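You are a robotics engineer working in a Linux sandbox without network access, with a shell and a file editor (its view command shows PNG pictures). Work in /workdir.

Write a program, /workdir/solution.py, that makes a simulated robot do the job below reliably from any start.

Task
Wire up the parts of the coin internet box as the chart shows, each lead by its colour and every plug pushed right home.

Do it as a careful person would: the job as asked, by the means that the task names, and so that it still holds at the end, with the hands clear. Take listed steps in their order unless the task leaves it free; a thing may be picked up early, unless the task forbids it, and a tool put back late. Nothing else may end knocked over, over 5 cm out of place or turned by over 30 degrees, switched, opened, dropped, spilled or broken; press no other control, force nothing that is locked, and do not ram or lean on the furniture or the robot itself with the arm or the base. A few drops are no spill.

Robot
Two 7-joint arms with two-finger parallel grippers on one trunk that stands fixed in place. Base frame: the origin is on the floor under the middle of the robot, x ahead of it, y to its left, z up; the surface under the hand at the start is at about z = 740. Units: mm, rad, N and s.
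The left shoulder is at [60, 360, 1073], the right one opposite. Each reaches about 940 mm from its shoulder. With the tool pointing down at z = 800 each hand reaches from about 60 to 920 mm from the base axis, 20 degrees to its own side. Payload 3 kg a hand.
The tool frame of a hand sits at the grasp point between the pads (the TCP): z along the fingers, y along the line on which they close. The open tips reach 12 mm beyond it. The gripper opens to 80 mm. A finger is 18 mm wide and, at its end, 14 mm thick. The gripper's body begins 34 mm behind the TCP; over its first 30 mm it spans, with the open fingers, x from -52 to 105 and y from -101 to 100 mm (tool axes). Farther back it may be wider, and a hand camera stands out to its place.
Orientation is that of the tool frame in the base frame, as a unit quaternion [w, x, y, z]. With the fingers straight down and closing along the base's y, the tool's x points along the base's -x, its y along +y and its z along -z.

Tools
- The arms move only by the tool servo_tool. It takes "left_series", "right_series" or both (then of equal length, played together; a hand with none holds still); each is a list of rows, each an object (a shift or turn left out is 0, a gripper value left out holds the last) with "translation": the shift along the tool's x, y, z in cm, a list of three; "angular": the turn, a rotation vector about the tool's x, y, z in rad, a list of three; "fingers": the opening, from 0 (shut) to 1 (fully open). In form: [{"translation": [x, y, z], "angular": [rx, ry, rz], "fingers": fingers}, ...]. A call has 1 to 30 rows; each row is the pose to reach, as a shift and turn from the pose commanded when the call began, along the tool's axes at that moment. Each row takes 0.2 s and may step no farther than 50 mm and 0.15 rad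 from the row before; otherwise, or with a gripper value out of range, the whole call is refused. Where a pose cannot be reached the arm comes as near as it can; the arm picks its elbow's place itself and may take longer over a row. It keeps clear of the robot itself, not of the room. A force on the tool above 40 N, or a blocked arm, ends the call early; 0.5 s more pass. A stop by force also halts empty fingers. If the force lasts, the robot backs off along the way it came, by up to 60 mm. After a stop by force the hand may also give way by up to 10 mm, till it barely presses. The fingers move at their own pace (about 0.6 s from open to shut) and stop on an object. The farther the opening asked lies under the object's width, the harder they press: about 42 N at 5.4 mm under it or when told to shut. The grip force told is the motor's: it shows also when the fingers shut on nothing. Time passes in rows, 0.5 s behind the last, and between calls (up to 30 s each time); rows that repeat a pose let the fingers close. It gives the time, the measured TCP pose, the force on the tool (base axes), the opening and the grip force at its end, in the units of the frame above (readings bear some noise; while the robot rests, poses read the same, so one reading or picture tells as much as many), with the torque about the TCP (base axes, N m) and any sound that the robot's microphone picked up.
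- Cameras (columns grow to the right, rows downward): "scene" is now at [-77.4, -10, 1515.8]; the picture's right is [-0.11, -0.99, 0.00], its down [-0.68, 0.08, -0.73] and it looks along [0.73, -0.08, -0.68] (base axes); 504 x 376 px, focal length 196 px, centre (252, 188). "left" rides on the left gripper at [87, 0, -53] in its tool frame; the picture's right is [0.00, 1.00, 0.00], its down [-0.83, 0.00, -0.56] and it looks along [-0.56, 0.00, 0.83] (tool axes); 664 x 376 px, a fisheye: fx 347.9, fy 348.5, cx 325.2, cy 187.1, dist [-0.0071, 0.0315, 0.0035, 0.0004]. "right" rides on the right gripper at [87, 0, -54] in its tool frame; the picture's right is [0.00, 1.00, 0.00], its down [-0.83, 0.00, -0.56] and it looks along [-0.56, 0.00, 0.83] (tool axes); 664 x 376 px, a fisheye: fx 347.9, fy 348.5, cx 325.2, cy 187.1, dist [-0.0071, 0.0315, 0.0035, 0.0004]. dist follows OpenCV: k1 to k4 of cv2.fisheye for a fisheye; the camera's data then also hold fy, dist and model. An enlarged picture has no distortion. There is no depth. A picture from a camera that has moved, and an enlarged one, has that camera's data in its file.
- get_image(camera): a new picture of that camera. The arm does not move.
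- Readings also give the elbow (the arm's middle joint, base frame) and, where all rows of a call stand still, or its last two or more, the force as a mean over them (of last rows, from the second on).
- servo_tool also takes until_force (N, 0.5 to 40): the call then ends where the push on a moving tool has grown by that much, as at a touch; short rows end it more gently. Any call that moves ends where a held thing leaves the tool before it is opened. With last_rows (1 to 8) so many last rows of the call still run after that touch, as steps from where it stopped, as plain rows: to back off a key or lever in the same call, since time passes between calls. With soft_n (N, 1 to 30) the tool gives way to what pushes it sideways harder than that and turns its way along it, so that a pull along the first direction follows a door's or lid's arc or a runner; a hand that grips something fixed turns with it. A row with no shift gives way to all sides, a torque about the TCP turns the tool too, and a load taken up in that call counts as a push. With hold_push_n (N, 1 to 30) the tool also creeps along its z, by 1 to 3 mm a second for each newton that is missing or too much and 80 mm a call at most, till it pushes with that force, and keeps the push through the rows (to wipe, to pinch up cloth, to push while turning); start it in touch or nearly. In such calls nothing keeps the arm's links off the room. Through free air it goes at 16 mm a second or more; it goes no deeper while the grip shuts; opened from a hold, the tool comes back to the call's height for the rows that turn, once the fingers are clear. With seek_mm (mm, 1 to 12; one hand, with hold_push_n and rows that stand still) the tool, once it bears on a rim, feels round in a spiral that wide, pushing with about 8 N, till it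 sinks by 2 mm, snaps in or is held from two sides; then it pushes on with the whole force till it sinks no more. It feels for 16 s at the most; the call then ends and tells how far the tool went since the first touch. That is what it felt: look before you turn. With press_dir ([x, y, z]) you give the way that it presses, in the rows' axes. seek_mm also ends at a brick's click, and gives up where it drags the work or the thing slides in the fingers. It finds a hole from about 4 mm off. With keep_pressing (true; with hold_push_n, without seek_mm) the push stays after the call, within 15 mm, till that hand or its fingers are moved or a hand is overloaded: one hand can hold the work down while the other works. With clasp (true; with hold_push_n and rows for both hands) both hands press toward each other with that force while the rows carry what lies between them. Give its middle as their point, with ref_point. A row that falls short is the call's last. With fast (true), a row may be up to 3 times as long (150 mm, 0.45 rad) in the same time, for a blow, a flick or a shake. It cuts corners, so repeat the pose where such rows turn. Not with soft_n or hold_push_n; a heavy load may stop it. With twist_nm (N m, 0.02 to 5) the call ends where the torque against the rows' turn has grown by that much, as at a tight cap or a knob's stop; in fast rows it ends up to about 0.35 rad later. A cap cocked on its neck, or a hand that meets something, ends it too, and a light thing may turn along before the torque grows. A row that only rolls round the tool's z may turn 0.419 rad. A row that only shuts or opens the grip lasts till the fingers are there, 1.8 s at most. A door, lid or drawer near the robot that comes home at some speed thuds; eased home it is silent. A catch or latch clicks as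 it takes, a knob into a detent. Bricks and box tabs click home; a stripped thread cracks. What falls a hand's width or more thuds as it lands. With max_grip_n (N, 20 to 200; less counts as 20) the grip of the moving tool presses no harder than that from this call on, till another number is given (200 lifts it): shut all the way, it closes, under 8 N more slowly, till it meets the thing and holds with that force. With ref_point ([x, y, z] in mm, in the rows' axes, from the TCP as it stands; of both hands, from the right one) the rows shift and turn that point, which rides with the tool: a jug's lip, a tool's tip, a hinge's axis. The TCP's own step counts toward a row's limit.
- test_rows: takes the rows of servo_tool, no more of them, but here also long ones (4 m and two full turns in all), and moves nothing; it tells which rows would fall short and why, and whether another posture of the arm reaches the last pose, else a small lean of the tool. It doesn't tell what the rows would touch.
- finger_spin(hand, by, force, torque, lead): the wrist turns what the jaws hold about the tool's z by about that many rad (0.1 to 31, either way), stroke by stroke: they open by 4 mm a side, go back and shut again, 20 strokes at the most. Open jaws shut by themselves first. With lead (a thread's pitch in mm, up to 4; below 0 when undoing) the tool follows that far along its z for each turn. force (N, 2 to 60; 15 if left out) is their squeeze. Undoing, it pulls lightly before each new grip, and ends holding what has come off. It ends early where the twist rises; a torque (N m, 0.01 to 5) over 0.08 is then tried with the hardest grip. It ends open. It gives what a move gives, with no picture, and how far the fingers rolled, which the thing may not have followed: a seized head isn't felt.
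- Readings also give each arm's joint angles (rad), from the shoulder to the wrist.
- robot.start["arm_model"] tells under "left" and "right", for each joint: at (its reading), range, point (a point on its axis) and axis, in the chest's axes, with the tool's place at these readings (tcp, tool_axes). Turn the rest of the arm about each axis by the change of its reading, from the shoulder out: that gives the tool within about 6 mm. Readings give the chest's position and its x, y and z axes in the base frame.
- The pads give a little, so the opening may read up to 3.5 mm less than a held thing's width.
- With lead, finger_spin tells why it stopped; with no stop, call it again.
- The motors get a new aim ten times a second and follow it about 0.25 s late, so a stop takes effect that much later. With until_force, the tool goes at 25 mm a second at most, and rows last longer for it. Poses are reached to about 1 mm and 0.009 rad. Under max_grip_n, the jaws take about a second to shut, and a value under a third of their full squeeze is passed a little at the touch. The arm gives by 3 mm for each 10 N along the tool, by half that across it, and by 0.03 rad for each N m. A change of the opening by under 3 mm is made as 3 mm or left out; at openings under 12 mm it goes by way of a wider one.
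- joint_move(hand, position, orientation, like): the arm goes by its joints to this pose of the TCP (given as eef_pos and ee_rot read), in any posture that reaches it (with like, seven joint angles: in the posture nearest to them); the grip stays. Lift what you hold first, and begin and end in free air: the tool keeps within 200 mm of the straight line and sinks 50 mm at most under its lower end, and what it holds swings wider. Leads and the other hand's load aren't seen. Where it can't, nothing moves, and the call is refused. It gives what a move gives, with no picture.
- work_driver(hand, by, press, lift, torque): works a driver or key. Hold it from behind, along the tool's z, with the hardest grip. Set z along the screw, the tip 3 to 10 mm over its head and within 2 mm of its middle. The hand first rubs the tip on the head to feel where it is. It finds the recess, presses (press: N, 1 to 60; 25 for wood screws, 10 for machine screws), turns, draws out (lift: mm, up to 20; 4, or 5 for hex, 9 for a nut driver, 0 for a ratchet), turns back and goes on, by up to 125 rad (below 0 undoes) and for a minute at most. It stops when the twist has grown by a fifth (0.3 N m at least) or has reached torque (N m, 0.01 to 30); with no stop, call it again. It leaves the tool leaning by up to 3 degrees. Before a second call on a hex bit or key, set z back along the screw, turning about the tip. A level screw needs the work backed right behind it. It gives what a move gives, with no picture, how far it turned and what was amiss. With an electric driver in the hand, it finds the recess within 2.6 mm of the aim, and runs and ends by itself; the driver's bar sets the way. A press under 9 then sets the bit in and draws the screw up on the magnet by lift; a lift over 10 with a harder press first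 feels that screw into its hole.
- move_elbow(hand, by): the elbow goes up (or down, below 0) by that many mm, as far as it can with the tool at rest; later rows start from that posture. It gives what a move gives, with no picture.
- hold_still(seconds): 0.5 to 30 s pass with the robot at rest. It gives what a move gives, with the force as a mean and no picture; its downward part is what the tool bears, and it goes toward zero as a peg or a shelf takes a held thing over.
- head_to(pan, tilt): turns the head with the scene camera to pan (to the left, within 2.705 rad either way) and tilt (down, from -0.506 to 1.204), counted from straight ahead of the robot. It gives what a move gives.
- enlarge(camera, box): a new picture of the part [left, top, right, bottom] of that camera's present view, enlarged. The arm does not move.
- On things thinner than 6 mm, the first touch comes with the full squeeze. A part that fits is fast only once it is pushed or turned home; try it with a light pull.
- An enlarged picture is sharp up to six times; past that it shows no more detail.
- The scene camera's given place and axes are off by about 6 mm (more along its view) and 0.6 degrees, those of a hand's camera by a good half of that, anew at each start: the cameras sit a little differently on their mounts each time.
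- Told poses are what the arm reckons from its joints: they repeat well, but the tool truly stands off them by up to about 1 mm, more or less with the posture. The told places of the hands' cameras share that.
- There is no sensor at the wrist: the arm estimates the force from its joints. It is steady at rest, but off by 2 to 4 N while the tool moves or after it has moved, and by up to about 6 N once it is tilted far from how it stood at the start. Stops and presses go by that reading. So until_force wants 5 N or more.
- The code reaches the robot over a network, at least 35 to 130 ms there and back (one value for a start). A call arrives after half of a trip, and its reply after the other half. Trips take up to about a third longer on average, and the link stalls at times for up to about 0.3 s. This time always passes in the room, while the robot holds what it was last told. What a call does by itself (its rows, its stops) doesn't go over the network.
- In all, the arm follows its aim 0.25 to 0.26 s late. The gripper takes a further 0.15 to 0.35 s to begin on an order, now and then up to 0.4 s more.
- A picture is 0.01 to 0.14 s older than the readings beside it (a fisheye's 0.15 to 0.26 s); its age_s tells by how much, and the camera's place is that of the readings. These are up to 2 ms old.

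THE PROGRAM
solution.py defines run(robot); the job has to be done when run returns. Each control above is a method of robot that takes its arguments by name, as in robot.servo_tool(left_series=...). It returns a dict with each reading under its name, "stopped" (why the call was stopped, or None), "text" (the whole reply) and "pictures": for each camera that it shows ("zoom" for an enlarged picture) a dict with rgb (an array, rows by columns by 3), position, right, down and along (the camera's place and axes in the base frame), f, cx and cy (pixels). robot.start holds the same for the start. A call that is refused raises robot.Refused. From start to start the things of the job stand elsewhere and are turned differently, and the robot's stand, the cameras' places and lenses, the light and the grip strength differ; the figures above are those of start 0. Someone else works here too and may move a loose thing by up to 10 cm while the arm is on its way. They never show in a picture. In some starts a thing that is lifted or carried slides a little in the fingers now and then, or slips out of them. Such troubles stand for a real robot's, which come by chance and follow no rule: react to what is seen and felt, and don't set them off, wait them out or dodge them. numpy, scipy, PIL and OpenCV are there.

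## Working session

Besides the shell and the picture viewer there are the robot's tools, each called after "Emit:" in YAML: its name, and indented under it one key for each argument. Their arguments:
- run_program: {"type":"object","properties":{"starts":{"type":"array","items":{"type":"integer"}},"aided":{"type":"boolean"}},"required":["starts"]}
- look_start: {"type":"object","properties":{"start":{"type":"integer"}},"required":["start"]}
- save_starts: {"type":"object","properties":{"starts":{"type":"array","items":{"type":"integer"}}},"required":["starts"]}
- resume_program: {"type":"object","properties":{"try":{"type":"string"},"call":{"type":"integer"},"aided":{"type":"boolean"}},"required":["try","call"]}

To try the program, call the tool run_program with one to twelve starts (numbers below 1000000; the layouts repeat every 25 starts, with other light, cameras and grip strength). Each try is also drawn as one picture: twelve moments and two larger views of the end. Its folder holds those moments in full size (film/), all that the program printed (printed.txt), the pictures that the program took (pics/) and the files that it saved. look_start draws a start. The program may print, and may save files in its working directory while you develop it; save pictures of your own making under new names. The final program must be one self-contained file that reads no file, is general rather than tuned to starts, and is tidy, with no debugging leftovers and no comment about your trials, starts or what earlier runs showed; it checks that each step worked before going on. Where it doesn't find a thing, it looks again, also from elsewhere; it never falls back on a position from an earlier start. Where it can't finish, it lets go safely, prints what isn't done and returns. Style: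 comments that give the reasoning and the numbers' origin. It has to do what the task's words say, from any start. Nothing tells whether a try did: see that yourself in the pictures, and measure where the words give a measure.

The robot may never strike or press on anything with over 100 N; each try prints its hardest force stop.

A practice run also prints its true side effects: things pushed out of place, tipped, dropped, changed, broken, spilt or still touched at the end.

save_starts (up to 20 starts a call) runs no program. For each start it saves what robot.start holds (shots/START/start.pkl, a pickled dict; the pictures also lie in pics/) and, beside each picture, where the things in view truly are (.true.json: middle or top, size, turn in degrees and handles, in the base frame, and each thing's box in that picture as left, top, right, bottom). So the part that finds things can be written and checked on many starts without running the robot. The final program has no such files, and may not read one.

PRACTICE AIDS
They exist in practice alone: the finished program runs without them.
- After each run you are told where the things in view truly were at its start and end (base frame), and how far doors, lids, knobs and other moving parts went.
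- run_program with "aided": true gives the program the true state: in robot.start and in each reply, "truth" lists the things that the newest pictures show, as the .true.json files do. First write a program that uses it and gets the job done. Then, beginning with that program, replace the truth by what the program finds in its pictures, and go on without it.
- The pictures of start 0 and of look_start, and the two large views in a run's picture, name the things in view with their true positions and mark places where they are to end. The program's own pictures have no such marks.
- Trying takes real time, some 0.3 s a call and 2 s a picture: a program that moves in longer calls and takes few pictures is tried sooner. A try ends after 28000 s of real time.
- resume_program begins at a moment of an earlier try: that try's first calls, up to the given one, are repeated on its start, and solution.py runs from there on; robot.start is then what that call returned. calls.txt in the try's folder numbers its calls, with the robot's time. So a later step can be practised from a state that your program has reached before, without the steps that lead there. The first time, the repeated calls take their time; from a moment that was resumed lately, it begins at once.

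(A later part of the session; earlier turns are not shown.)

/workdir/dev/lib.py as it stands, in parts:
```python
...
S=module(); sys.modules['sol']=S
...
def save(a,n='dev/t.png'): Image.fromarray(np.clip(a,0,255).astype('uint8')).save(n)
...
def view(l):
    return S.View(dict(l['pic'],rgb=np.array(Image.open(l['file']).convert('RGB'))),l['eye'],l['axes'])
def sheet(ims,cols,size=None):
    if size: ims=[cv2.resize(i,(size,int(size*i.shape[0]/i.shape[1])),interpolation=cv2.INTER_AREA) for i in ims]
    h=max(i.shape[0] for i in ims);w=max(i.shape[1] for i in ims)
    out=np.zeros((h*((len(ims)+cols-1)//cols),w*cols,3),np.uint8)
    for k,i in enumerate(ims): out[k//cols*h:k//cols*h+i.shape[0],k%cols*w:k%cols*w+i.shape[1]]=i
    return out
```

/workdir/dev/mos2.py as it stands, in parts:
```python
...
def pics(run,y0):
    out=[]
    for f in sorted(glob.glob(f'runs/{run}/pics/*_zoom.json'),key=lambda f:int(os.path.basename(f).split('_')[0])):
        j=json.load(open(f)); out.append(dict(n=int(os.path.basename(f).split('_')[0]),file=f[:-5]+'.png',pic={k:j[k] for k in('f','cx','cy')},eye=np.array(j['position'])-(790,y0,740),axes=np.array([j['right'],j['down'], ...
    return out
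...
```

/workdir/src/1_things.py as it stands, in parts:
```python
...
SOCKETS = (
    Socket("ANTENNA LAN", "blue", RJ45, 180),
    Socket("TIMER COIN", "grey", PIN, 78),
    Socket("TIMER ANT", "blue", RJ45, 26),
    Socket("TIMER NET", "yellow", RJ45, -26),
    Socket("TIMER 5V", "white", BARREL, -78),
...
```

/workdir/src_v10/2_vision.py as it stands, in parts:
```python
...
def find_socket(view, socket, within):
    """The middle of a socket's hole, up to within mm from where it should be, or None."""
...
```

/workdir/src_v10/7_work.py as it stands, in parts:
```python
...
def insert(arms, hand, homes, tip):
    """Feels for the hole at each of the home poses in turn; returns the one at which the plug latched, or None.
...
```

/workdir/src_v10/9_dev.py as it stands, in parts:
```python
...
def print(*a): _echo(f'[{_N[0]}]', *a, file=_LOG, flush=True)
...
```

Emit:
run_program:
  starts: [350,351,352,353,354,355,356,357,358,359,360,361]

```text
start 350: the program ran to its end; ended at 750 s after 353 calls; force stops 0; side effects: none; picture: runs/047_start350/film.png
truly, at the start (base frame, mm): blue lead middle [683.0, 119.0, 743.0]; blue plug middle [681.0, 287.0, 746.0], turned 1.0 degrees; blue plug middle [685.0, -48.0, 746.0], turned -179.0 degrees; yellow lead middle [625.0, -140.0, 742.0]; yellow plug middle [634.0, 157.0, 746.0], turned -2.0 degrees; yellow plug middle [615.0, -438.0, 746.0], turned 178.0 degrees; white lead middle [761.0, -274.0, 743.0]; white plug middle [749.0, -120.0, 746.0], turned 9.0 degrees; white plug middle [766.0, -429.0, 746.0], turned -177.0 degrees; red lead middle [734.0, -385.0, 743.0]; red plug middle [752.0, -230.0, 746.0], turned -6.0 degrees; red plug middle [713.0, -539.0, 746.0], turned 172.0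 degrees; grey lead middle [738.0, 184.0, 746.0]; grey plug middle [748.0, 28.0, 746.0], turned 180.0 degrees
truly, at the end (base frame, mm): blue lead middle [693.0, 83.0, 769.0]; blue plug middle [777.0, 165.0, 783.0], turned -89.0 degrees; blue plug middle [777.0, 11.0, 783.0], turned -90.0 degrees; yellow lead middle [656.0, -238.0, 755.0]; yellow plug middle [777.0, -41.0, 783.0], turned -89.0 degrees; yellow plug middle [777.0, -430.0, 783.0], turned -90.0 degrees; white lead middle [693.0, -150.0, 771.0]; white plug middle [776.0, -93.0, 783.0], turned -90.0 degrees; white plug middle [775.0, -197.0, 783.0], turned -90.0 degrees; red lead middle [694.0, -319.0, 772.0]; red plug middle [776.0, -253.0, 783.0], turned -90.0 degrees; red plug middle [775.0, -370.0, 784.0], turned -90.0 degrees; grey lead middle [733.0, 177.0, 757.0]; grey plug middle [778.0, 63.0, 783.0], turned -90.0 degrees
Setback: the yellow plug is no longer where it was
All nine plugs are home.

start 351: the program ran to its end; ended at 618 s after 294 calls; force stops 0; side effects: none; picture: runs/047_start351/film.png
truly, at the start (base frame, mm): blue lead middle [628.0, 33.0, 743.0]; blue plug middle [658.0, 198.0, 746.0], turned -9.0 degrees; blue plug middle [602.0, -132.0, 746.0], turned 173.0 degrees; yellow lead middle [622.0, -298.0, 742.0]; yellow plug middle [634.0, -1.0, 746.0], turned -7.0 degrees; yellow plug middle [618.0, -596.0, 746.0], turned 179.0 degrees; white lead middle [711.0, -209.0, 743.0]; white plug middle [687.0, -55.0, 746.0], turned 8.0 degrees; white plug middle [735.0, -363.0, 746.0], turned -172.0 degrees; red lead middle [745.0, -445.0, 743.0]; red plug middle [772.0, -292.0, 746.0], turned -10.0 degrees; red plug middle [718.0, -599.0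, 746.0], turned 170.0 degrees; grey lead middle [743.0, 136.0, 746.0]; grey plug middle [755.0, -19.0, 746.0], turned 175.0 degrees
truly, at the end (base frame, mm): blue lead middle [693.0, 33.0, 769.0]; blue plug middle [777.0, 115.0, 783.0], turned -90.0 degrees; blue plug middle [777.0, -39.0, 783.0], turned -90.0 degrees; yellow lead middle [657.0, -291.0, 755.0]; yellow plug middle [777.0, -91.0, 783.0], turned -90.0 degrees; yellow plug middle [777.0, -480.0, 783.0], turned -90.0 degrees; white lead middle [693.0, -200.0, 766.0]; white plug middle [775.0, -143.0, 782.0], turned -90.0 degrees; white plug middle [775.0, -247.0, 782.0], turned -89.0 degrees; red lead middle [695.0, -368.0, 769.0]; red plug middle [776.0, -303.0, 783.0], turned -90.0 degrees; red plug middle [775.0, -420.0, 782.0], turned -90.0 degrees; grey lead middle [733.0, 127.0, 757.0]; grey plug middle [778.0, 13.0, 783.0], turned -90.0 degrees
All nine plugs are home.

start 352: the program ran to its end; ended at 885 s after 408 calls; force stops 0; side effects: none; picture: runs/047_start352/film.png
truly, at the start (base frame, mm): blue lead middle [685.0, 176.0, 743.0]; blue plug middle [706.0, 342.0, 746.0], turned -7.0 degrees; blue plug middle [665.0, 10.0, 746.0], turned 173.0 degrees; yellow lead middle [636.0, -111.0, 742.0]; yellow plug middle [634.0, 187.0, 746.0], turned 0.0 degrees; yellow plug middle [638.0, -408.0, 746.0], turned -180.0 degrees; white lead middle [718.0, -240.0, 743.0]; white plug middle [666.0, -93.0, 746.0], turned 18.0 degrees; white plug middle [772.0, -386.0, 747.0], turned -160.0 degrees; red lead middle [761.0, -358.0, 743.0]; red plug middle [778.0, -204.0, 746.0], turned -5.0 degrees; red plug middle [747.0, -513.0, 746.0], turned 176.0 degrees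; grey lead middle [723.0, 208.0, 746.0]; grey plug middle [708.0, 55.0, 746.0], turned 175.0 degrees
truly, at the end (base frame, mm): blue lead middle [693.0, 83.0, 770.0]; blue plug middle [777.0, 165.0, 783.0], turned -90.0 degrees; blue plug middle [777.0, 11.0, 783.0], turned -90.0 degrees; yellow lead middle [664.0, -234.0, 756.0]; yellow plug middle [777.0, -41.0, 783.0], turned -90.0 degrees; yellow plug middle [777.0, -430.0, 783.0], turned -90.0 degrees; white lead middle [692.0, -143.0, 772.0]; white plug middle [776.0, -93.0, 783.0], turned -90.0 degrees; white plug middle [775.0, -197.0, 783.0], turned -90.0 degrees; red lead middle [695.0, -320.0, 771.0]; red plug middle [776.0, -253.0, 783.0], turned -90.0 degrees; red plug middle [776.0, -370.0, 783.0], turned -90.0 degrees; grey lead middle [734.0, 179.0, 758.0]; grey plug middle [778.0, 63.0, 783.0], turned -90.0 degrees
Setback: the white plug did not latch in POWER UNIT 5V
All nine plugs are home.

start 353: the program ran to its end; ended at 793 s after 361 calls; force stops 0; side effects: none; picture: runs/047_start353/film.png
truly, at the start (base frame, mm): blue lead middle [657.0, 154.0, 743.0]; blue plug middle [637.0, 321.0, 746.0], turned 7.0 degrees; blue plug middle [676.0, -12.0, 746.0], turned -173.0 degrees; yellow lead middle [628.0, -108.0, 742.0]; yellow plug middle [648.0, 188.0, 746.0], turned -4.0 degrees; yellow plug middle [608.0, -405.0, 746.0], turned 176.0 degrees; white lead middle [719.0, -158.0, 743.0]; white plug middle [724.0, -3.0, 746.0], turned -3.0 degrees; white plug middle [713.0, -313.0, 746.0], turned 176.0 degrees; red lead middle [691.0, -276.0, 743.0]; red plug middle [647.0, -127.0, 746.0], turned 17.0 degrees; red plug middle [742.0, -423.0, 746.0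], turned -160.0 degrees; grey lead middle [727.0, 256.0, 746.0]; grey plug middle [743.0, 111.0, 746.0], turned -178.0 degrees
truly, at the end (base frame, mm): blue lead middle [693.0, 133.0, 768.0]; blue plug middle [777.0, 215.0, 783.0], turned -90.0 degrees; blue plug middle [777.0, 61.0, 783.0], turned -90.0 degrees; yellow lead middle [657.0, -185.0, 755.0]; yellow plug middle [777.0, 9.0, 783.0], turned -90.0 degrees; yellow plug middle [777.0, -380.0, 783.0], turned -90.0 degrees; white lead middle [695.0, -83.0, 767.0]; white plug middle [776.0, -43.0, 783.0], turned -90.0 degrees; white plug middle [775.0, -147.0, 783.0], turned -90.0 degrees; red lead middle [694.0, -268.0, 771.0]; red plug middle [776.0, -203.0, 783.0], turned -90.0 degrees; red plug middle [776.0, -320.0, 783.0], turned -90.0 degrees; grey lead middle [732.0, 227.0, 759.0]; grey plug middle [778.0, 113.0, 783.0], turned -90.0 degrees
All nine plugs are home.

start 354: the program ran to its end; ended at 837 s after 397 calls; force stops 0; side effects: none; picture: runs/047_start354/film.png
truly, at the start (base frame, mm): blue lead middle [769.0, 56.0, 743.0]; blue plug middle [766.0, 224.0, 746.0], turned 1.0 degrees; blue plug middle [771.0, -111.0, 746.0], turned -179.0 degrees; yellow lead middle [601.0, -225.0, 742.0]; yellow plug middle [600.0, 72.0, 746.0], turned 0.0 degrees; yellow plug middle [602.0, -523.0, 746.0], turned -180.0 degrees; white lead middle [722.0, -354.0, 743.0]; white plug middle [682.0, -203.0, 746.0], turned 14.0 degrees; white plug middle [762.0, -504.0, 746.0], turned -166.0 degrees; red lead middle [644.0, -446.0, 743.0]; red plug middle [651.0, -290.0, 746.0], turned -3.0 degrees; red plug middle [637.0, -601.0, 746.0], turned 177.0 degrees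; grey lead middle [737.0, 53.0, 746.0]; grey plug middle [712.0, -109.0, 746.0], turned -178.0 degrees
truly, at the end (base frame, mm): blue lead middle [693.0, -15.0, 768.0]; blue plug middle [777.0, 65.0, 783.0], turned -90.0 degrees; blue plug middle [777.0, -89.0, 783.0], turned -90.0 degrees; yellow lead middle [657.0, -339.0, 756.0]; yellow plug middle [777.0, -141.0, 783.0], turned -90.0 degrees; yellow plug middle [777.0, -530.0, 783.0], turned -91.0 degrees; white lead middle [693.0, -249.0, 768.0]; white plug middle [776.0, -193.0, 783.0], turned -90.0 degrees; white plug middle [775.0, -297.0, 783.0], turned -90.0 degrees; red lead middle [694.0, -418.0, 770.0]; red plug middle [776.0, -353.0, 783.0], turned -90.0 degrees; red plug middle [776.0, -470.0, 783.0], turned -90.0 degrees; grey lead middle [729.0, 68.0, 757.0]; grey plug middle [778.0, -37.0, 783.0], turned -91.0 degrees
Setback: from near by, the grey lead can't be gripped as planned
Setback: stopped in row 5 (right hand): the force on the tool changed by as much as was asked; the commanded pose now lies on the row's line, as far along as the tool got
Setback: the left hand's way is not clear
Setback: the left hand's way is not clear
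All nine plugs are home.

start 355: the program ran to its end; ended at 1253 s after 565 calls; force stops 0; side effects: none; picture: runs/047_start355/film.png
truly, at the start (base frame, mm): blue lead middle [727.0, 55.0, 744.0]; blue plug middle [767.0, 206.0, 746.0], turned 6.0 degrees; blue plug middle [619.0, -68.0, 746.0], turned 132.0 degrees; yellow lead middle [748.0, -134.0, 743.0]; yellow plug middle [735.0, 162.0, 746.0], turned 8.0 degrees; yellow plug middle [750.0, -431.0, 746.0], turned -180.0 degrees; white lead middle [733.0, -150.0, 744.0]; white plug middle [772.0, 0.0, 747.0], turned -18.0 degrees; white plug middle [693.0, -300.0, 746.0], turned 164.0 degrees; red lead middle [645.0, -216.0, 743.0]; red plug middle [656.0, -61.0, 746.0], turned -5.0 degrees; red plug middle [633.0, -372.0, 746.0], turned 175.0 degrees; grey lead middle [725.0, 214.0, 746.0]; grey plug middle [690.0, 54.0, 746.0], turned 180.0 degrees
truly, at the end (base frame, mm): blue lead middle [692.0, 134.0, 771.0]; blue plug middle [777.0, 215.0, 783.0], turned -90.0 degrees; blue plug middle [777.0, 61.0, 783.0], turned -90.0 degrees; yellow lead middle [700.0, -200.0, 783.0]; yellow plug middle [777.0, 8.0, 783.0], turned -88.0 degrees; yellow plug middle [777.0, -380.0, 782.0], turned 90.0 degrees; white lead middle [729.0, -120.0, 795.0]; white plug middle [775.0, -44.0, 783.0], turned 73.0 degrees; white plug middle [775.0, -147.0, 782.0], turned -90.0 degrees; red lead middle [721.0, -222.0, 784.0]; red plug middle [776.0, -203.0, 783.0], turned -91.0 degrees; red plug middle [776.0, -320.0, 783.0], turned -91.0 degrees; grey lead middle [730.0, 221.0, 756.0]; grey plug middle [778.0, 113.0, 783.0], turned -90.0 degrees
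Setback: the grip on the white plug reads 15.0 mm
Setback: from near by, the yellow lead can't be gripped as planned
Setback: the grip on the yellow lead reads 0.0 mm
Setback: the grip on the yellow plug reads 12.3 mm
All nine plugs are home.

start 356: the program ran to its end; ended at 794 s after 376 calls; force stops 0; side effects: none; picture: runs/047_start356/film.png
truly, at the start (base frame, mm): blue lead middle [643.0, 119.0, 743.0]; blue plug middle [641.0, 286.0, 746.0], turned 1.0 degrees; blue plug middle [645.0, -48.0, 746.0], turned -179.0 degrees; yellow lead middle [735.0, -191.0, 742.0]; yellow plug middle [744.0, 107.0, 746.0], turned -2.0 degrees; yellow plug middle [725.0, -488.0, 746.0], turned 178.0 degrees; white lead middle [762.0, -184.0, 743.0]; white plug middle [760.0, -28.0, 746.0], turned 1.0 degrees; white plug middle [765.0, -339.0, 746.0], turned -179.0 degrees; red lead middle [653.0, -288.0, 743.0]; red plug middle [663.0, -133.0, 746.0], turned -4.0 degrees; red plug middle [643.0, -443.0, 746.0], turned 176.0 degrees; grey lead middle [729.0, 180.0, 746.0]; grey plug middle [720.0, 21.0, 746.0], turned -180.0 degrees
truly, at the end (base frame, mm): blue lead middle [693.0, 83.0, 768.0]; blue plug middle [777.0, 165.0, 782.0], turned -90.0 degrees; blue plug middle [777.0, 11.0, 783.0], turned -90.0 degrees; yellow lead middle [656.0, -240.0, 756.0]; yellow plug middle [777.0, -41.0, 783.0], turned -90.0 degrees; yellow plug middle [776.0, -430.0, 783.0], turned -91.0 degrees; white lead middle [694.0, -151.0, 771.0]; white plug middle [776.0, -93.0, 783.0], turned -90.0 degrees; white plug middle [775.0, -197.0, 783.0], turned -89.0 degrees; red lead middle [694.0, -316.0, 771.0]; red plug middle [776.0, -253.0,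 783.0], turned -90.0 degrees; red plug middle [776.0, -370.0, 783.0], turned -90.0 degrees; grey lead middle [732.0, 176.0, 758.0]; grey plug middle [778.0, 63.0, 783.0], turned -90.0 degrees
All nine plugs are home.

start 357: the program ran to its end; ended at 740 s after 349 calls; force stops 0; side effects: none; picture: runs/047_start357/film.png
truly, at the start (base frame, mm): blue lead middle [665.0, 175.0, 743.0]; blue plug middle [678.0, 341.0, 746.0], turned -4.0 degrees; blue plug middle [652.0, 8.0, 746.0], turned 176.0 degrees; yellow lead middle [628.0, -161.0, 742.0]; yellow plug middle [627.0, 136.0, 746.0], turned 0.0 degrees; yellow plug middle [630.0, -459.0, 746.0], turned -180.0 degrees; white lead middle [684.0, -219.0, 743.0]; white plug middle [656.0, -73.0, 746.0], turned 26.0 degrees; white plug middle [646.0, -366.0, 746.0], turned 152.0 degrees; red lead middle [713.0, -326.0, 744.0]; red plug middle [652.0, -185.0, 747.0], turned 30.0 degrees; red plug middle [756.0, -475.0, 746.0], turned -165.0 degrees; grey lead middle [714.0, 194.0, 746.0]; grey plug middle [687.0, 39.0, 746.0], turned 178.0 degrees
truly, at the end (base frame, mm): blue lead middle [694.0, 81.0, 767.0]; blue plug middle [777.0, 165.0, 783.0], turned -90.0 degrees; blue plug middle [777.0, 11.0, 783.0], turned -90.0 degrees; yellow lead middle [671.0, -202.0, 760.0]; yellow plug middle [777.0, -41.0, 783.0], turned -90.0 degrees; yellow plug middle [777.0, -429.0, 783.0], turned -92.0 degrees; white lead middle [693.0, -151.0, 772.0]; white plug middle [776.0, -93.0, 783.0], turned -90.0 degrees; white plug middle [775.0, -198.0, 783.0], turned -88.0 degrees; red lead middle [694.0, -316.0, 769.0]; red plug middle [776.0, -253.0, 783.0], turned -90.0 degrees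; red plug middle [776.0, -370.0, 783.0], turned -90.0 degrees; grey lead middle [732.0, 177.0, 759.0]; grey plug middle [778.0, 63.0, 783.0], turned -90.0 degrees
Setback: from near by, the blue lead can't be gripped as planned
Setback: stopped in row 9 (left hand): the force on the tool changed by as much as was asked; the commanded pose now lies on the row's line, as far along as the tool got
All nine plugs are home.

start 358: the program ran to its end; ended at 713 s after 342 calls; force stops 0; side effects: none; picture: runs/047_start358/film.png
truly, at the start (base frame, mm): blue lead middle [656.0, 199.0, 743.0]; blue plug middle [666.0, 366.0, 746.0], turned -3.0 degrees; blue plug middle [645.0, 31.0, 746.0], turned 177.0 degrees; yellow lead middle [599.0, -88.0, 742.0]; yellow plug middle [601.0, 209.0, 746.0], turned 0.0 degrees; yellow plug middle [597.0, -386.0, 746.0], turned 180.0 degrees; white lead middle [713.0, -203.0, 743.0]; white plug middle [707.0, -47.0, 746.0], turned 2.0 degrees; white plug middle [719.0, -358.0, 746.0], turned -178.0 degrees; red lead middle [758.0, -246.0, 743.0]; red plug middle [749.0, -90.0, 746.0], turned 3.0 degrees; red plug middle [766.0, -401.0, 746.0], turned -177.0 degrees; grey lead middle [744.0, 213.0, 745.0]; grey plug middle [740.0, 50.0, 746.0], turned -178.0 degrees
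truly, at the end (base frame, mm): blue lead middle [693.0, 133.0, 769.0]; blue plug middle [777.0, 215.0, 783.0], turned -90.0 degrees; blue plug middle [777.0, 61.0, 783.0], turned -90.0 degrees; yellow lead middle [657.0, -190.0, 756.0]; yellow plug middle [777.0, 9.0, 783.0], turned -90.0 degrees; yellow plug middle [777.0, -380.0, 783.0], turned -90.0 degrees; white lead middle [693.0, -100.0, 771.0]; white plug middle [776.0, -43.0, 783.0], turned -90.0 degrees; white plug middle [775.0, -147.0, 783.0], turned -90.0 degrees; red lead middle [694.0, -267.0, 770.0]; red plug middle [776.0, -203.0, 783.0], turned -90.0 degrees; red plug middle [776.0, -320.0, 783.0], turned -90.0 degrees; grey lead middle [731.0, 223.0, 756.0]; grey plug middle [778.0, 113.0, 783.0], turned -90.0 degrees
All nine plugs are home.

start 359: the program ran to its end; ended at 1398 s after 668 calls; force stops 0; side effects: none; picture: runs/047_start359/film.png
truly, at the start (base frame, mm): blue lead middle [692.0, 79.0, 743.0]; blue plug middle [726.0, 243.0, 746.0], turned -11.0 degrees; blue plug middle [658.0, -85.0, 746.0], turned 169.0 degrees; yellow lead middle [636.0, -360.0, 742.0]; yellow plug middle [617.0, -63.0, 746.0], turned 4.0 degrees; yellow plug middle [655.0, -657.0, 746.0], turned -176.0 degrees; white lead middle [702.0, -305.0, 743.0]; white plug middle [685.0, -151.0, 746.0], turned 6.0 degrees; white plug middle [719.0, -460.0, 746.0], turned -174.0 degrees; red lead middle [754.0, -328.0, 743.0]; red plug middle [755.0, -173.0, 746.0], turned -1.0 degrees; red plug middle [752.0, -484.0, 746.0], turned 179.0 degrees; grey lead middle [732.0, 98.0, 747.0]; grey plug middle [748.0, -52.0, 746.0], turned -177.0 degrees
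truly, at the end (base frame, mm): blue lead middle [691.0, -15.0, 776.0]; blue plug middle [777.0, 65.0, 783.0], turned -90.0 degrees; blue plug middle [777.0, -88.0, 783.0], turned -92.0 degrees; yellow lead middle [657.0, -340.0, 757.0]; yellow plug middle [777.0, -141.0, 784.0], turned -90.0 degrees; yellow plug middle [777.0, -530.0, 783.0], turned -90.0 degrees; white lead middle [696.0, -257.0, 769.0]; white plug middle [776.0, -193.0, 783.0], turned -90.0 degrees; white plug middle [775.0, -297.0, 783.0], turned -89.0 degrees; red lead middle [710.0, -374.0, 769.0]; red plug middle [775.0, -352.0, 783.0], turned -92.0 degrees; red plug middle [775.0, -469.0, 783.0], turned -92.0 degrees; grey lead middle [732.0, 77.0, 758.0]; grey plug middle [778.0, -37.0, 783.0], turned -90.0 degrees
Setback: the grip on the red lead reads 0.0 mm
Setback: stopped in row 1 (right hand): the held thing left the tool; the commanded pose is now the measured one
Setback: from near by, the white lead can't be gripped as planned
Setback: the white plug did not latch in POWER UNIT 5V
Setback: the white plug did not latch in POWER UNIT 5V
Setback: stopped in row 6 (left hand): the force on the tool changed by as much as was asked; the commanded pose now lies on the row's line, as far along as the tool got
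All nine plugs are home.

start 360: the program ran to its end; ended at 700 s after 321 calls; force stops 0; side effects: none; picture: runs/047_start360/film.png
truly, at the start (base frame, mm): blue lead middle [764.0, -56.0, 743.0]; blue plug middle [745.0, 109.0, 746.0], turned 13.0 degrees; blue plug middle [769.0, -223.0, 746.0], turned -177.0 degrees; yellow lead middle [602.0, -234.0, 742.0]; yellow plug middle [609.0, 64.0, 746.0], turned -1.0 degrees; yellow plug middle [595.0, -531.0, 746.0], turned 179.0 degrees; white lead middle [737.0, -189.0, 743.0]; white plug middle [719.0, -35.0, 746.0], turned 7.0 degrees; white plug middle [752.0, -344.0, 746.0], turned -174.0 degrees; red lead middle [673.0, -407.0, 743.0]; red plug middle [675.0, -252.0, 746.0], turned -1.0 degrees; red plug middle [669.0, -563.0, 746.0], turned 179.0 degrees; grey lead middle [719.0, 140.0, 746.0]; grey plug middle [695.0, -16.0, 746.0], turned 175.0 degrees
truly, at the end (base frame, mm): blue lead middle [693.0, 33.0, 768.0]; blue plug middle [777.0, 115.0, 783.0], turned -90.0 degrees; blue plug middle [777.0, -39.0, 783.0], turned -90.0 degrees; yellow lead middle [657.0, -288.0, 756.0]; yellow plug middle [777.0, -91.0, 783.0], turned -90.0 degrees; yellow plug middle [777.0, -480.0, 783.0], turned -90.0 degrees; white lead middle [693.0, -199.0, 771.0]; white plug middle [776.0, -143.0, 783.0], turned -90.0 degrees; white plug middle [775.0, -247.0, 783.0], turned -90.0 degrees; red lead middle [694.0, -368.0, 770.0]; red plug middle [776.0, -303.0, 783.0], turned -90.0 degrees; red plug middle [776.0, -420.0, 783.0], turned -90.0 degrees; grey lead middle [733.0, 127.0, 758.0]; grey plug middle [778.0, 13.0, 783.0], turned -90.0 degrees
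All nine plugs are home.

start 361: the program ran to its end; ended at 882 s after 411 calls; force stops 0; side effects: none; picture: runs/047_start361/film.png
truly, at the start (base frame, mm): blue lead middle [721.0, 216.0, 743.0]; blue plug middle [680.0, 378.0, 746.0], turned 15.0 degrees; blue plug middle [762.0, 54.0, 746.0], turned -168.0 degrees; yellow lead middle [718.0, -169.0, 744.0]; yellow plug middle [705.0, 125.0, 748.0], turned 17.0 degrees; yellow plug middle [704.0, -466.0, 746.0], turned 177.0 degrees; white lead middle [617.0, -178.0, 743.0]; white plug middle [599.0, -24.0, 746.0], turned 6.0 degrees; white plug middle [636.0, -333.0, 746.0], turned -174.0 degrees; red lead middle [732.0, -396.0, 743.0]; red plug middle [761.0, -243.0, 746.0], turned -11.0 degrees; red plug middle [703.0, -549.0, 746.0], turned 169.0 degrees; grey lead middle [726.0, 189.0, 747.0]; grey plug middle [715.0, 33.0, 746.0], turned 173.0 degrees
truly, at the end (base frame, mm): blue lead middle [714.0, 108.0, 767.0]; blue plug middle [777.0, 165.0, 783.0], turned -90.0 degrees; blue plug middle [777.0, 11.0, 783.0], turned -90.0 degrees; yellow lead middle [656.0, -239.0, 756.0]; yellow plug middle [777.0, -41.0, 783.0], turned -90.0 degrees; yellow plug middle [777.0, -430.0, 783.0], turned -90.0 degrees; white lead middle [693.0, -150.0, 771.0]; white plug middle [776.0, -93.0, 783.0], turned -90.0 degrees; white plug middle [775.0, -197.0, 783.0], turned -90.0 degrees; red lead middle [693.0, -313.0, 770.0]; red plug middle [776.0, -253.0, 783.0], turned -90.0 degrees; red plug middle [776.0, -370.0, 782.0], turned -90.0 degrees; grey lead middle [732.0, 173.0, 755.0]; grey plug middle [778.0, 63.0, 783.0], turned -90.0 degrees
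All nine plugs are home.
```

```bash
cd /workdir; cat dev/raw.py | head -20; cat dev/rep2.py | head -30; ls runs/047_start354 runs/047_start354/film; head -c 600 runs/047_start354/calls.txt
```

```text
from mos2 import *
ims=[]
for a in sys.argv[1:]:
    if 'start' in a: P=pics(a,-65 if a.endswith('21') else -15)
    else:
        lo,hi=map(int,a.split('-'))
        for p in P:
            if lo<=p['n']<=hi:
                im=np.array(Image.open(p['file']).convert('RGB'));cv2.putText(im,f"{p['n']} {p['eye'].round().astype(int).tolist()}",(5,30),0,.9,(255,255,0),2);ims.append(im)
save(sheet(ims,4,440))
# rep2.py RUN:Y0:SURVEY:seated,... : planner on a survey of a final-build run (told camera data)
from mos2 import *
import replay as R
class Fake(S.Arms):
    def __init__(s,Q,y0,seated,near=None):
        s.Q=Q;s.origin,s.yaw,s.fixtures=np.array([790.,y0,740]),0.,S.FIXTURES
        s.seated={S.SOCKETS[int(k)] for k in seated};s.tried=set();s.latches=S.Counter({k:1 for k in s.seated});s.k=0;s.near=near
    def move(s,*a,**k): pass
    def look(s,hand,target,span):
        if span==75: return view(s.near)
        l=s.Q[s.k%4];s.k+=1;return view(l)
def load(run,y0,i,seated):
    P=pics(run,y0);Q=surveys(P)[i];near=next(p for p in P if p['n']>Q[-1]['n'])
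    T=S.Table(Fake(Q,y0,seated,near),-221.);return T,S.Planner(T,[])
if __name__=='__main__':
    for a in sys.argv[1:]:
        run,y0,i,seated=a.split(':');T,P=load(run.replace('s','_start'),float(y0),int(i),seated);st=P.choose()
        print(a,R.show(st),'\n  ',R.plugs(T),'missing',[(p.colour,p.place.round().tolist()) for p in P.missing]);print('   way',[w.round().astype(int).tolist() for w in st.way])
runs/047_start354:
calls.txt
film
film.png
pics
printed.txt
solution.py

runs/047_start354/film:
00_0s.png
01_30s.png
02_82s.png
03_114s.png
04_144s.png
05_186s.png
06_266s.png
07_332s.png
08_421s.png
09_535s.png
10_738s.png
11_837s.png
1 2.4 s servo_tool
2 2.4 s enlarge
3 2.5 s enlarge
4 2.6 s enlarge
5 2.7 s enlarge
6 5.0 s servo_tool
7 5.0 s enlarge
8 7.9 s servo_tool
9 7.9 s enlarge
10 8.0 s enlarge
11 9.9 s servo_tool
12 10.1 s enlarge
13 10.2 s enlarge
14 12.1 s servo_tool
15 12.2 s enlarge
16 12.2 s enlarge
17 17.8 s servo_tool
18 17.8 s enlarge
19 18.0 s enlarge
20 18.1 s enlarge
21 18.3 s enlarge
22 30.1 s servo_tool
23 32.5 s servo_tool
24 32.5 s enlarge
25 32.9 s test_rows
26 35.0 s servo_tool
27 38.0 s servo_tool
28 40.1 s servo_tool
29 42.1 s servo_tool
30 48.7 s servo_tool
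31 50.2 s servo_tool
32 51.6 s servo_to
```

View /workdir/runs/047_start355/film.png

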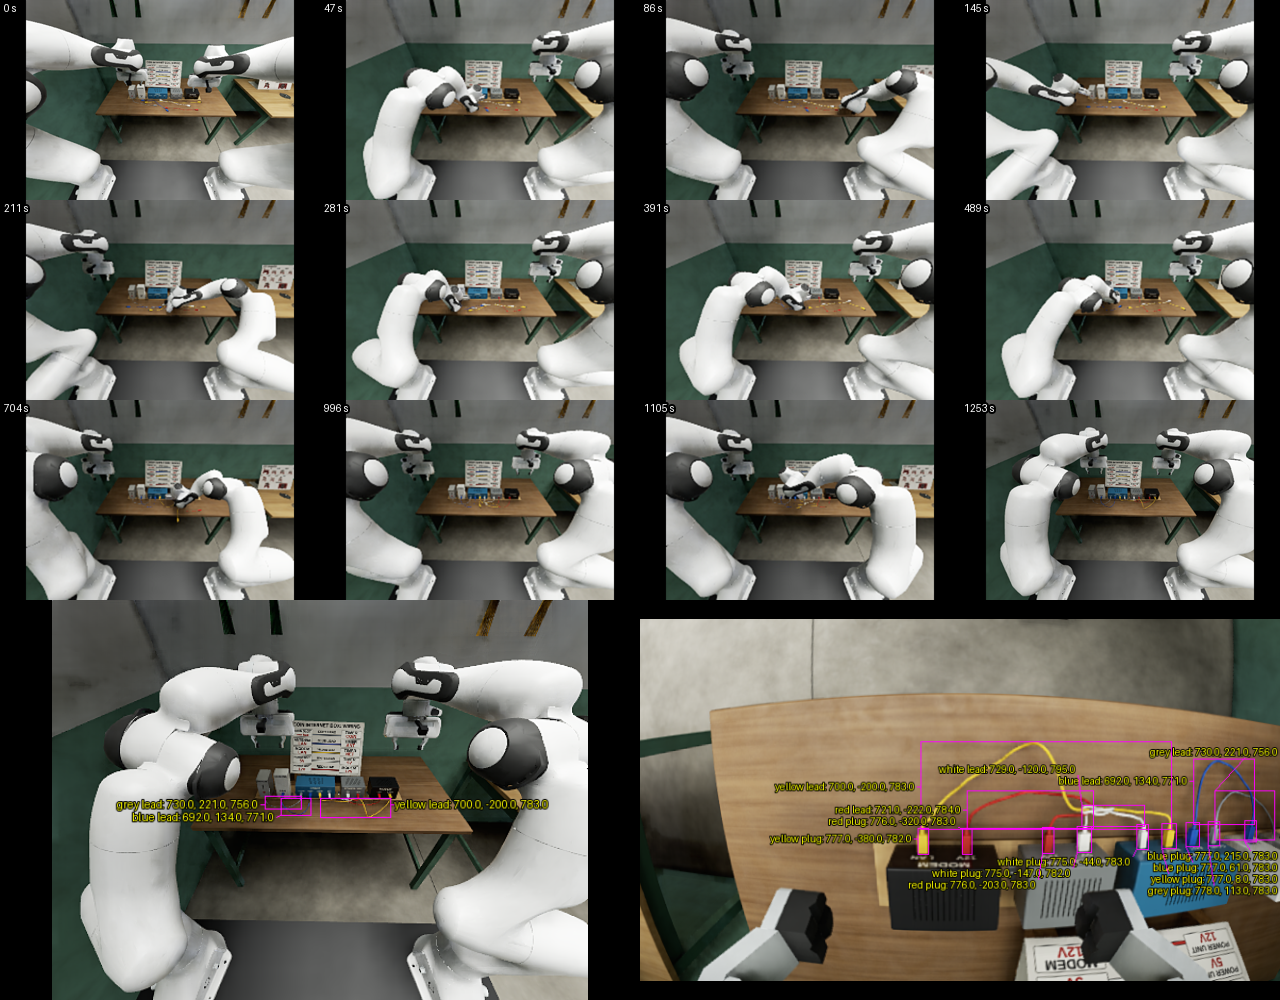

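```bash
cd /workdir && cat dev/mos2.py | head -24; cat > /tmp/v.py <<'EOF'
import sys; sys.path.insert(0,'dev')
from mos2 import *
ims=[]
for r,y0 in (('047_start352',-15),('047_start359',-115)):
    for p in pics(r,y0):
        if p['eye'][2]<110 and abs(p['eye'][1]+182)<15:
            im=np.array(Image.open(p['file']).convert('RGB'));cv2.putText(im,f"{r[-3:]} {p['n']}",(5,30),0,.9,(255,255,0),2);ims.append(im)
print(len(ims));save(sheet(ims,4,400))
EOF
python3 /tmp/v.py
```

```text
# mos2.py RUN Y0 [i j ...]: mosaics of the surveys of a final-build run, from the told camera data
from lib import *
def pics(run,y0):
    out=[]
    for f in sorted(glob.glob(f'runs/{run}/pics/*_zoom.json'),key=lambda f:int(os.path.basename(f).split('_')[0])):
        j=json.load(open(f)); out.append(dict(n=int(os.path.basename(f).split('_')[0]),file=f[:-5]+'.png',pic={k:j[k] for k in('f','cx','cy')},eye=np.array(j['position'])-(790,y0,740),axes=np.array([j['right'],j['down'],j['along']]),run=run))
    return out
def surveys(P):
    G=[];cur=[]
    for p in P:
        if abs(p['eye'][2]-480)<12 and abs(p['eye'][0]+190)<14: cur.append(p)
        else: cur=[]
        if len(cur)==4: G.append(cur);cur=[]
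    return G
def mosaic(Q,tag=''):
    out=None
    for l,y in zip(Q,(310,37,-237,-510)):
        sh=S.Sheet(view(l),np.array([-115,-90,6.]),(0,-1,0),(-1,0,0),(1060,290),0.8)
        w=np.where(sh.seen,1/(1+np.abs(sh.points[...,1]-y)),0)
        if out is None: out,W=sh.rgb.copy(),w
        else: out[w>W]=sh.rgb[w>W];W=np.maximum(W,w)
    out=np.clip(out*120/np.median(out[...,0]),0,255).astype('uint8');cv2.putText(out,f'{tag} pic {Q[-1]["n"]}',(5,350),0,.9,(255,255,0),2);return out
if __name__=='__main__':
    P=pics(sys.argv[1],float(sys.argv[2]));G=surveys(P);print(len(G),[g[-1]['n'] for g in G])
8
```

View /workdir/dev/t.png

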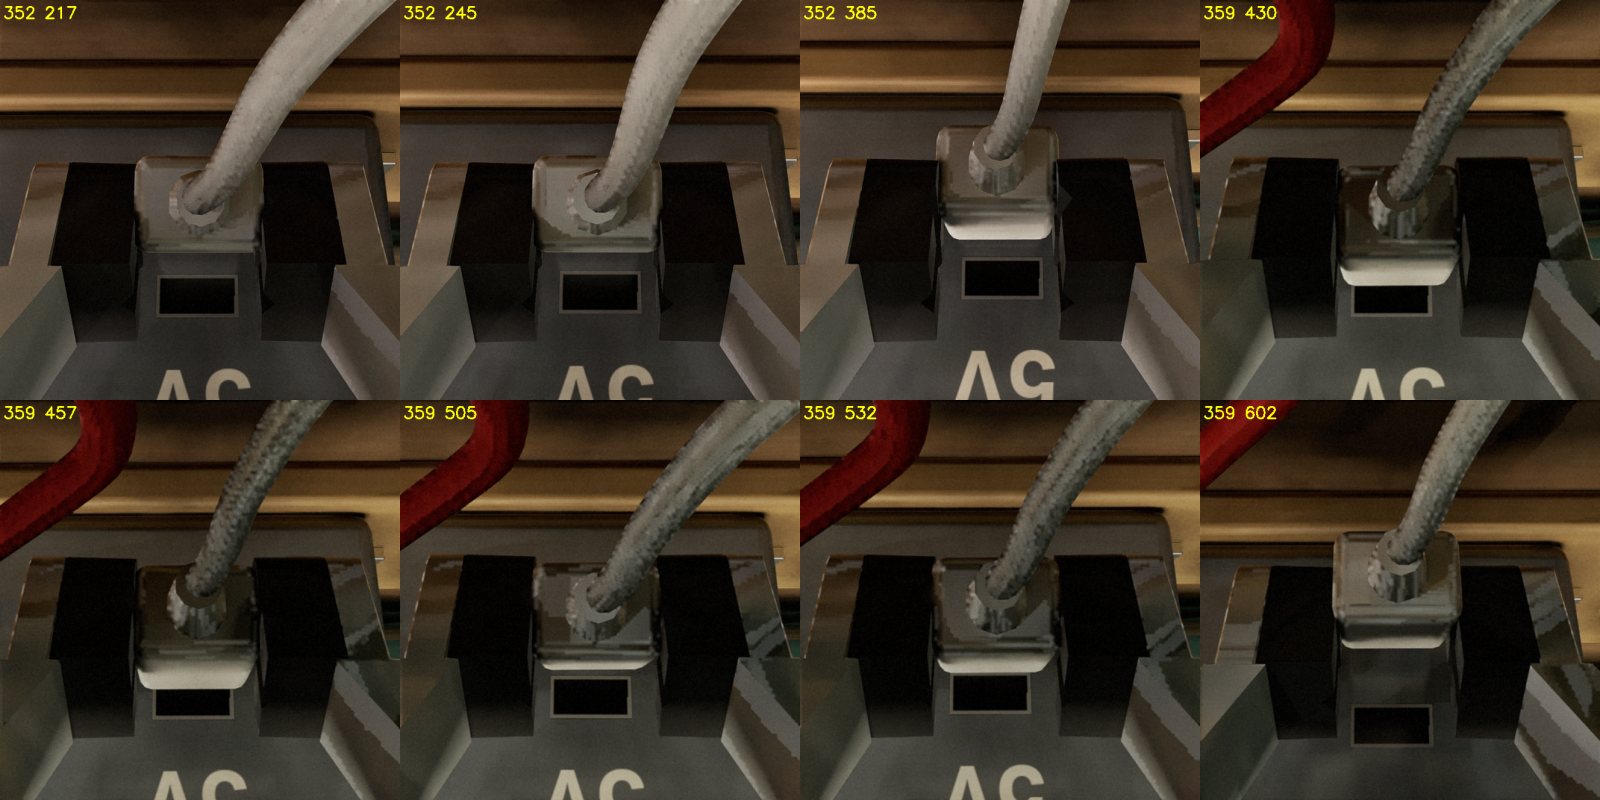

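```bash
cd /workdir && sed -n 131,156p src/2_vision.py; cat > /tmp/v.py <<'EOF'
import sys; sys.path.insert(0,'dev')
from mos2 import *
s=S.SOCKETS[5]
for r,y0 in (('047_start352',-15),('047_start359',-115)):
    for p in pics(r,y0):
        if p['eye'][2]<110 and abs(p['eye'][1]+182)<15:
            h=S.find_socket(view(p),s,(9,9));print(r,p['n'],p['eye'].round(1),None if h is None else (h-(0,s.y,43)).round(1))
EOF
python3 /tmp/v.py; cat dev/t_tilt.py | head -30
```

```text
def find_front_edge(view, plug, socket, rear):
    """How much higher than thought the front of a held plug is, going by its top edge.

    The edge shows between the pads against the bare face of the box, under the socket.
    If the plug's back hides it, the plug was picked up with its nose on the table.
    """
    edge = plug.place + (HALF_BODY - 0.5, 0, plug.kind.height / 2)
    sheet = Sheet(view, edge, (0, 1, 0), (0, 0, 1), (5, 16), 0.1)
    colour = np.log(sheet.rgb.mean(1) + 10)
    change, rises = np.linalg.norm(colour[6:] - colour[:-6], axis=1), sheet.points[3:-3, 0, 2] - edge[2]

    def seen_at(point):
        return sheet.origin[2] + sheet.pixels(point)[1] * sheet.step - edge[2]

    back = seen_at(plug.place + (0.5 - HALF_BODY, 0, plug.kind.height / 2 + rear))
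    rim = seen_at(np.array([0, socket.y, SOCKET_Z - socket.kind.hole[-1] / 2 - 1.8]))
    change[(rises < max(back + 1, min(rear, 0) - 1.5)) | (rises > min(rim, rear + 2.2))] = 0
    return rises[change.argmax()] if change.max() > 0.2 else min(rear, max(back - 3, 0))


class Colours:
    """What each pixel of a sheet on the table's level shows.

    Colours are taken as log ratios to the wood around them, which takes out
    the light, the shadows and the camera's colour cast.  The thresholds lie
    about halfway between the wood and each lead.  share[name] runs from 0 to 1;
047_start352 217 [-139.9 -184.1   47. ] [ 0.  -2.6 -2.5]
047_start352 245 [-139.7 -184.9   46.8] [ 0.  -2.  -2.2]
047_start352 385 [-141.8 -184.2   41.8] [ 0.  -2.  -2.6]
047_start359 430 [-140.8 -182.6   38.8] [ 0.   1.5 -2. ]
047_start359 457 [-140.9 -182.7   39.1] [ 0.   1.6 -1.6]
047_start359 505 [-142.2 -182.3   39.2] [ 0.   1.9 -2.8]
047_start359 532 [-141.8 -183.    39.1] [ 0.   1.6 -3. ]
047_start359 602 [-135.4 -182.7   49.4] [ 0.   1.9 -2.8]
from inhand import *
import collections
C=[]
for d in sorted(glob.glob('runs/01[56]_start*')):
    run=d[5:];L=looks(run)
    for c in cases(run):
        T=[t for t in truth_plugs(c['l']) if t[0]==c['s'].colour and np.linalg.norm(t[1]-c['plug'].place)<20]
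        if not T: continue
        c['t']=T[0];pre=[l for l in L if l['n']<c['n'] and l['span']==75][-1]
        P=[t for t in truth_plugs(pre) if t[0]==c['s'].colour and np.linalg.norm((t[1]-pre['target'])[:2])<25]
        c['pre']=P[0][3] if P else None;C.append(c)
pickle.dump(C,open('/tmp/inhand.pkl','wb'))
print(len(C),sorted(collections.Counter(c['t'][3] for c in C).items()))
for c in C:
    if abs(c['t'][3]-90)>4: print(c['l']['run'],c['n'],c['s'].colour,'pre',c['pre'],'held',c['t'][3],'d',(c['t'][1]-c['plug'].place).round(1),'yaw',c['t'][2],'z',c['z'])
```

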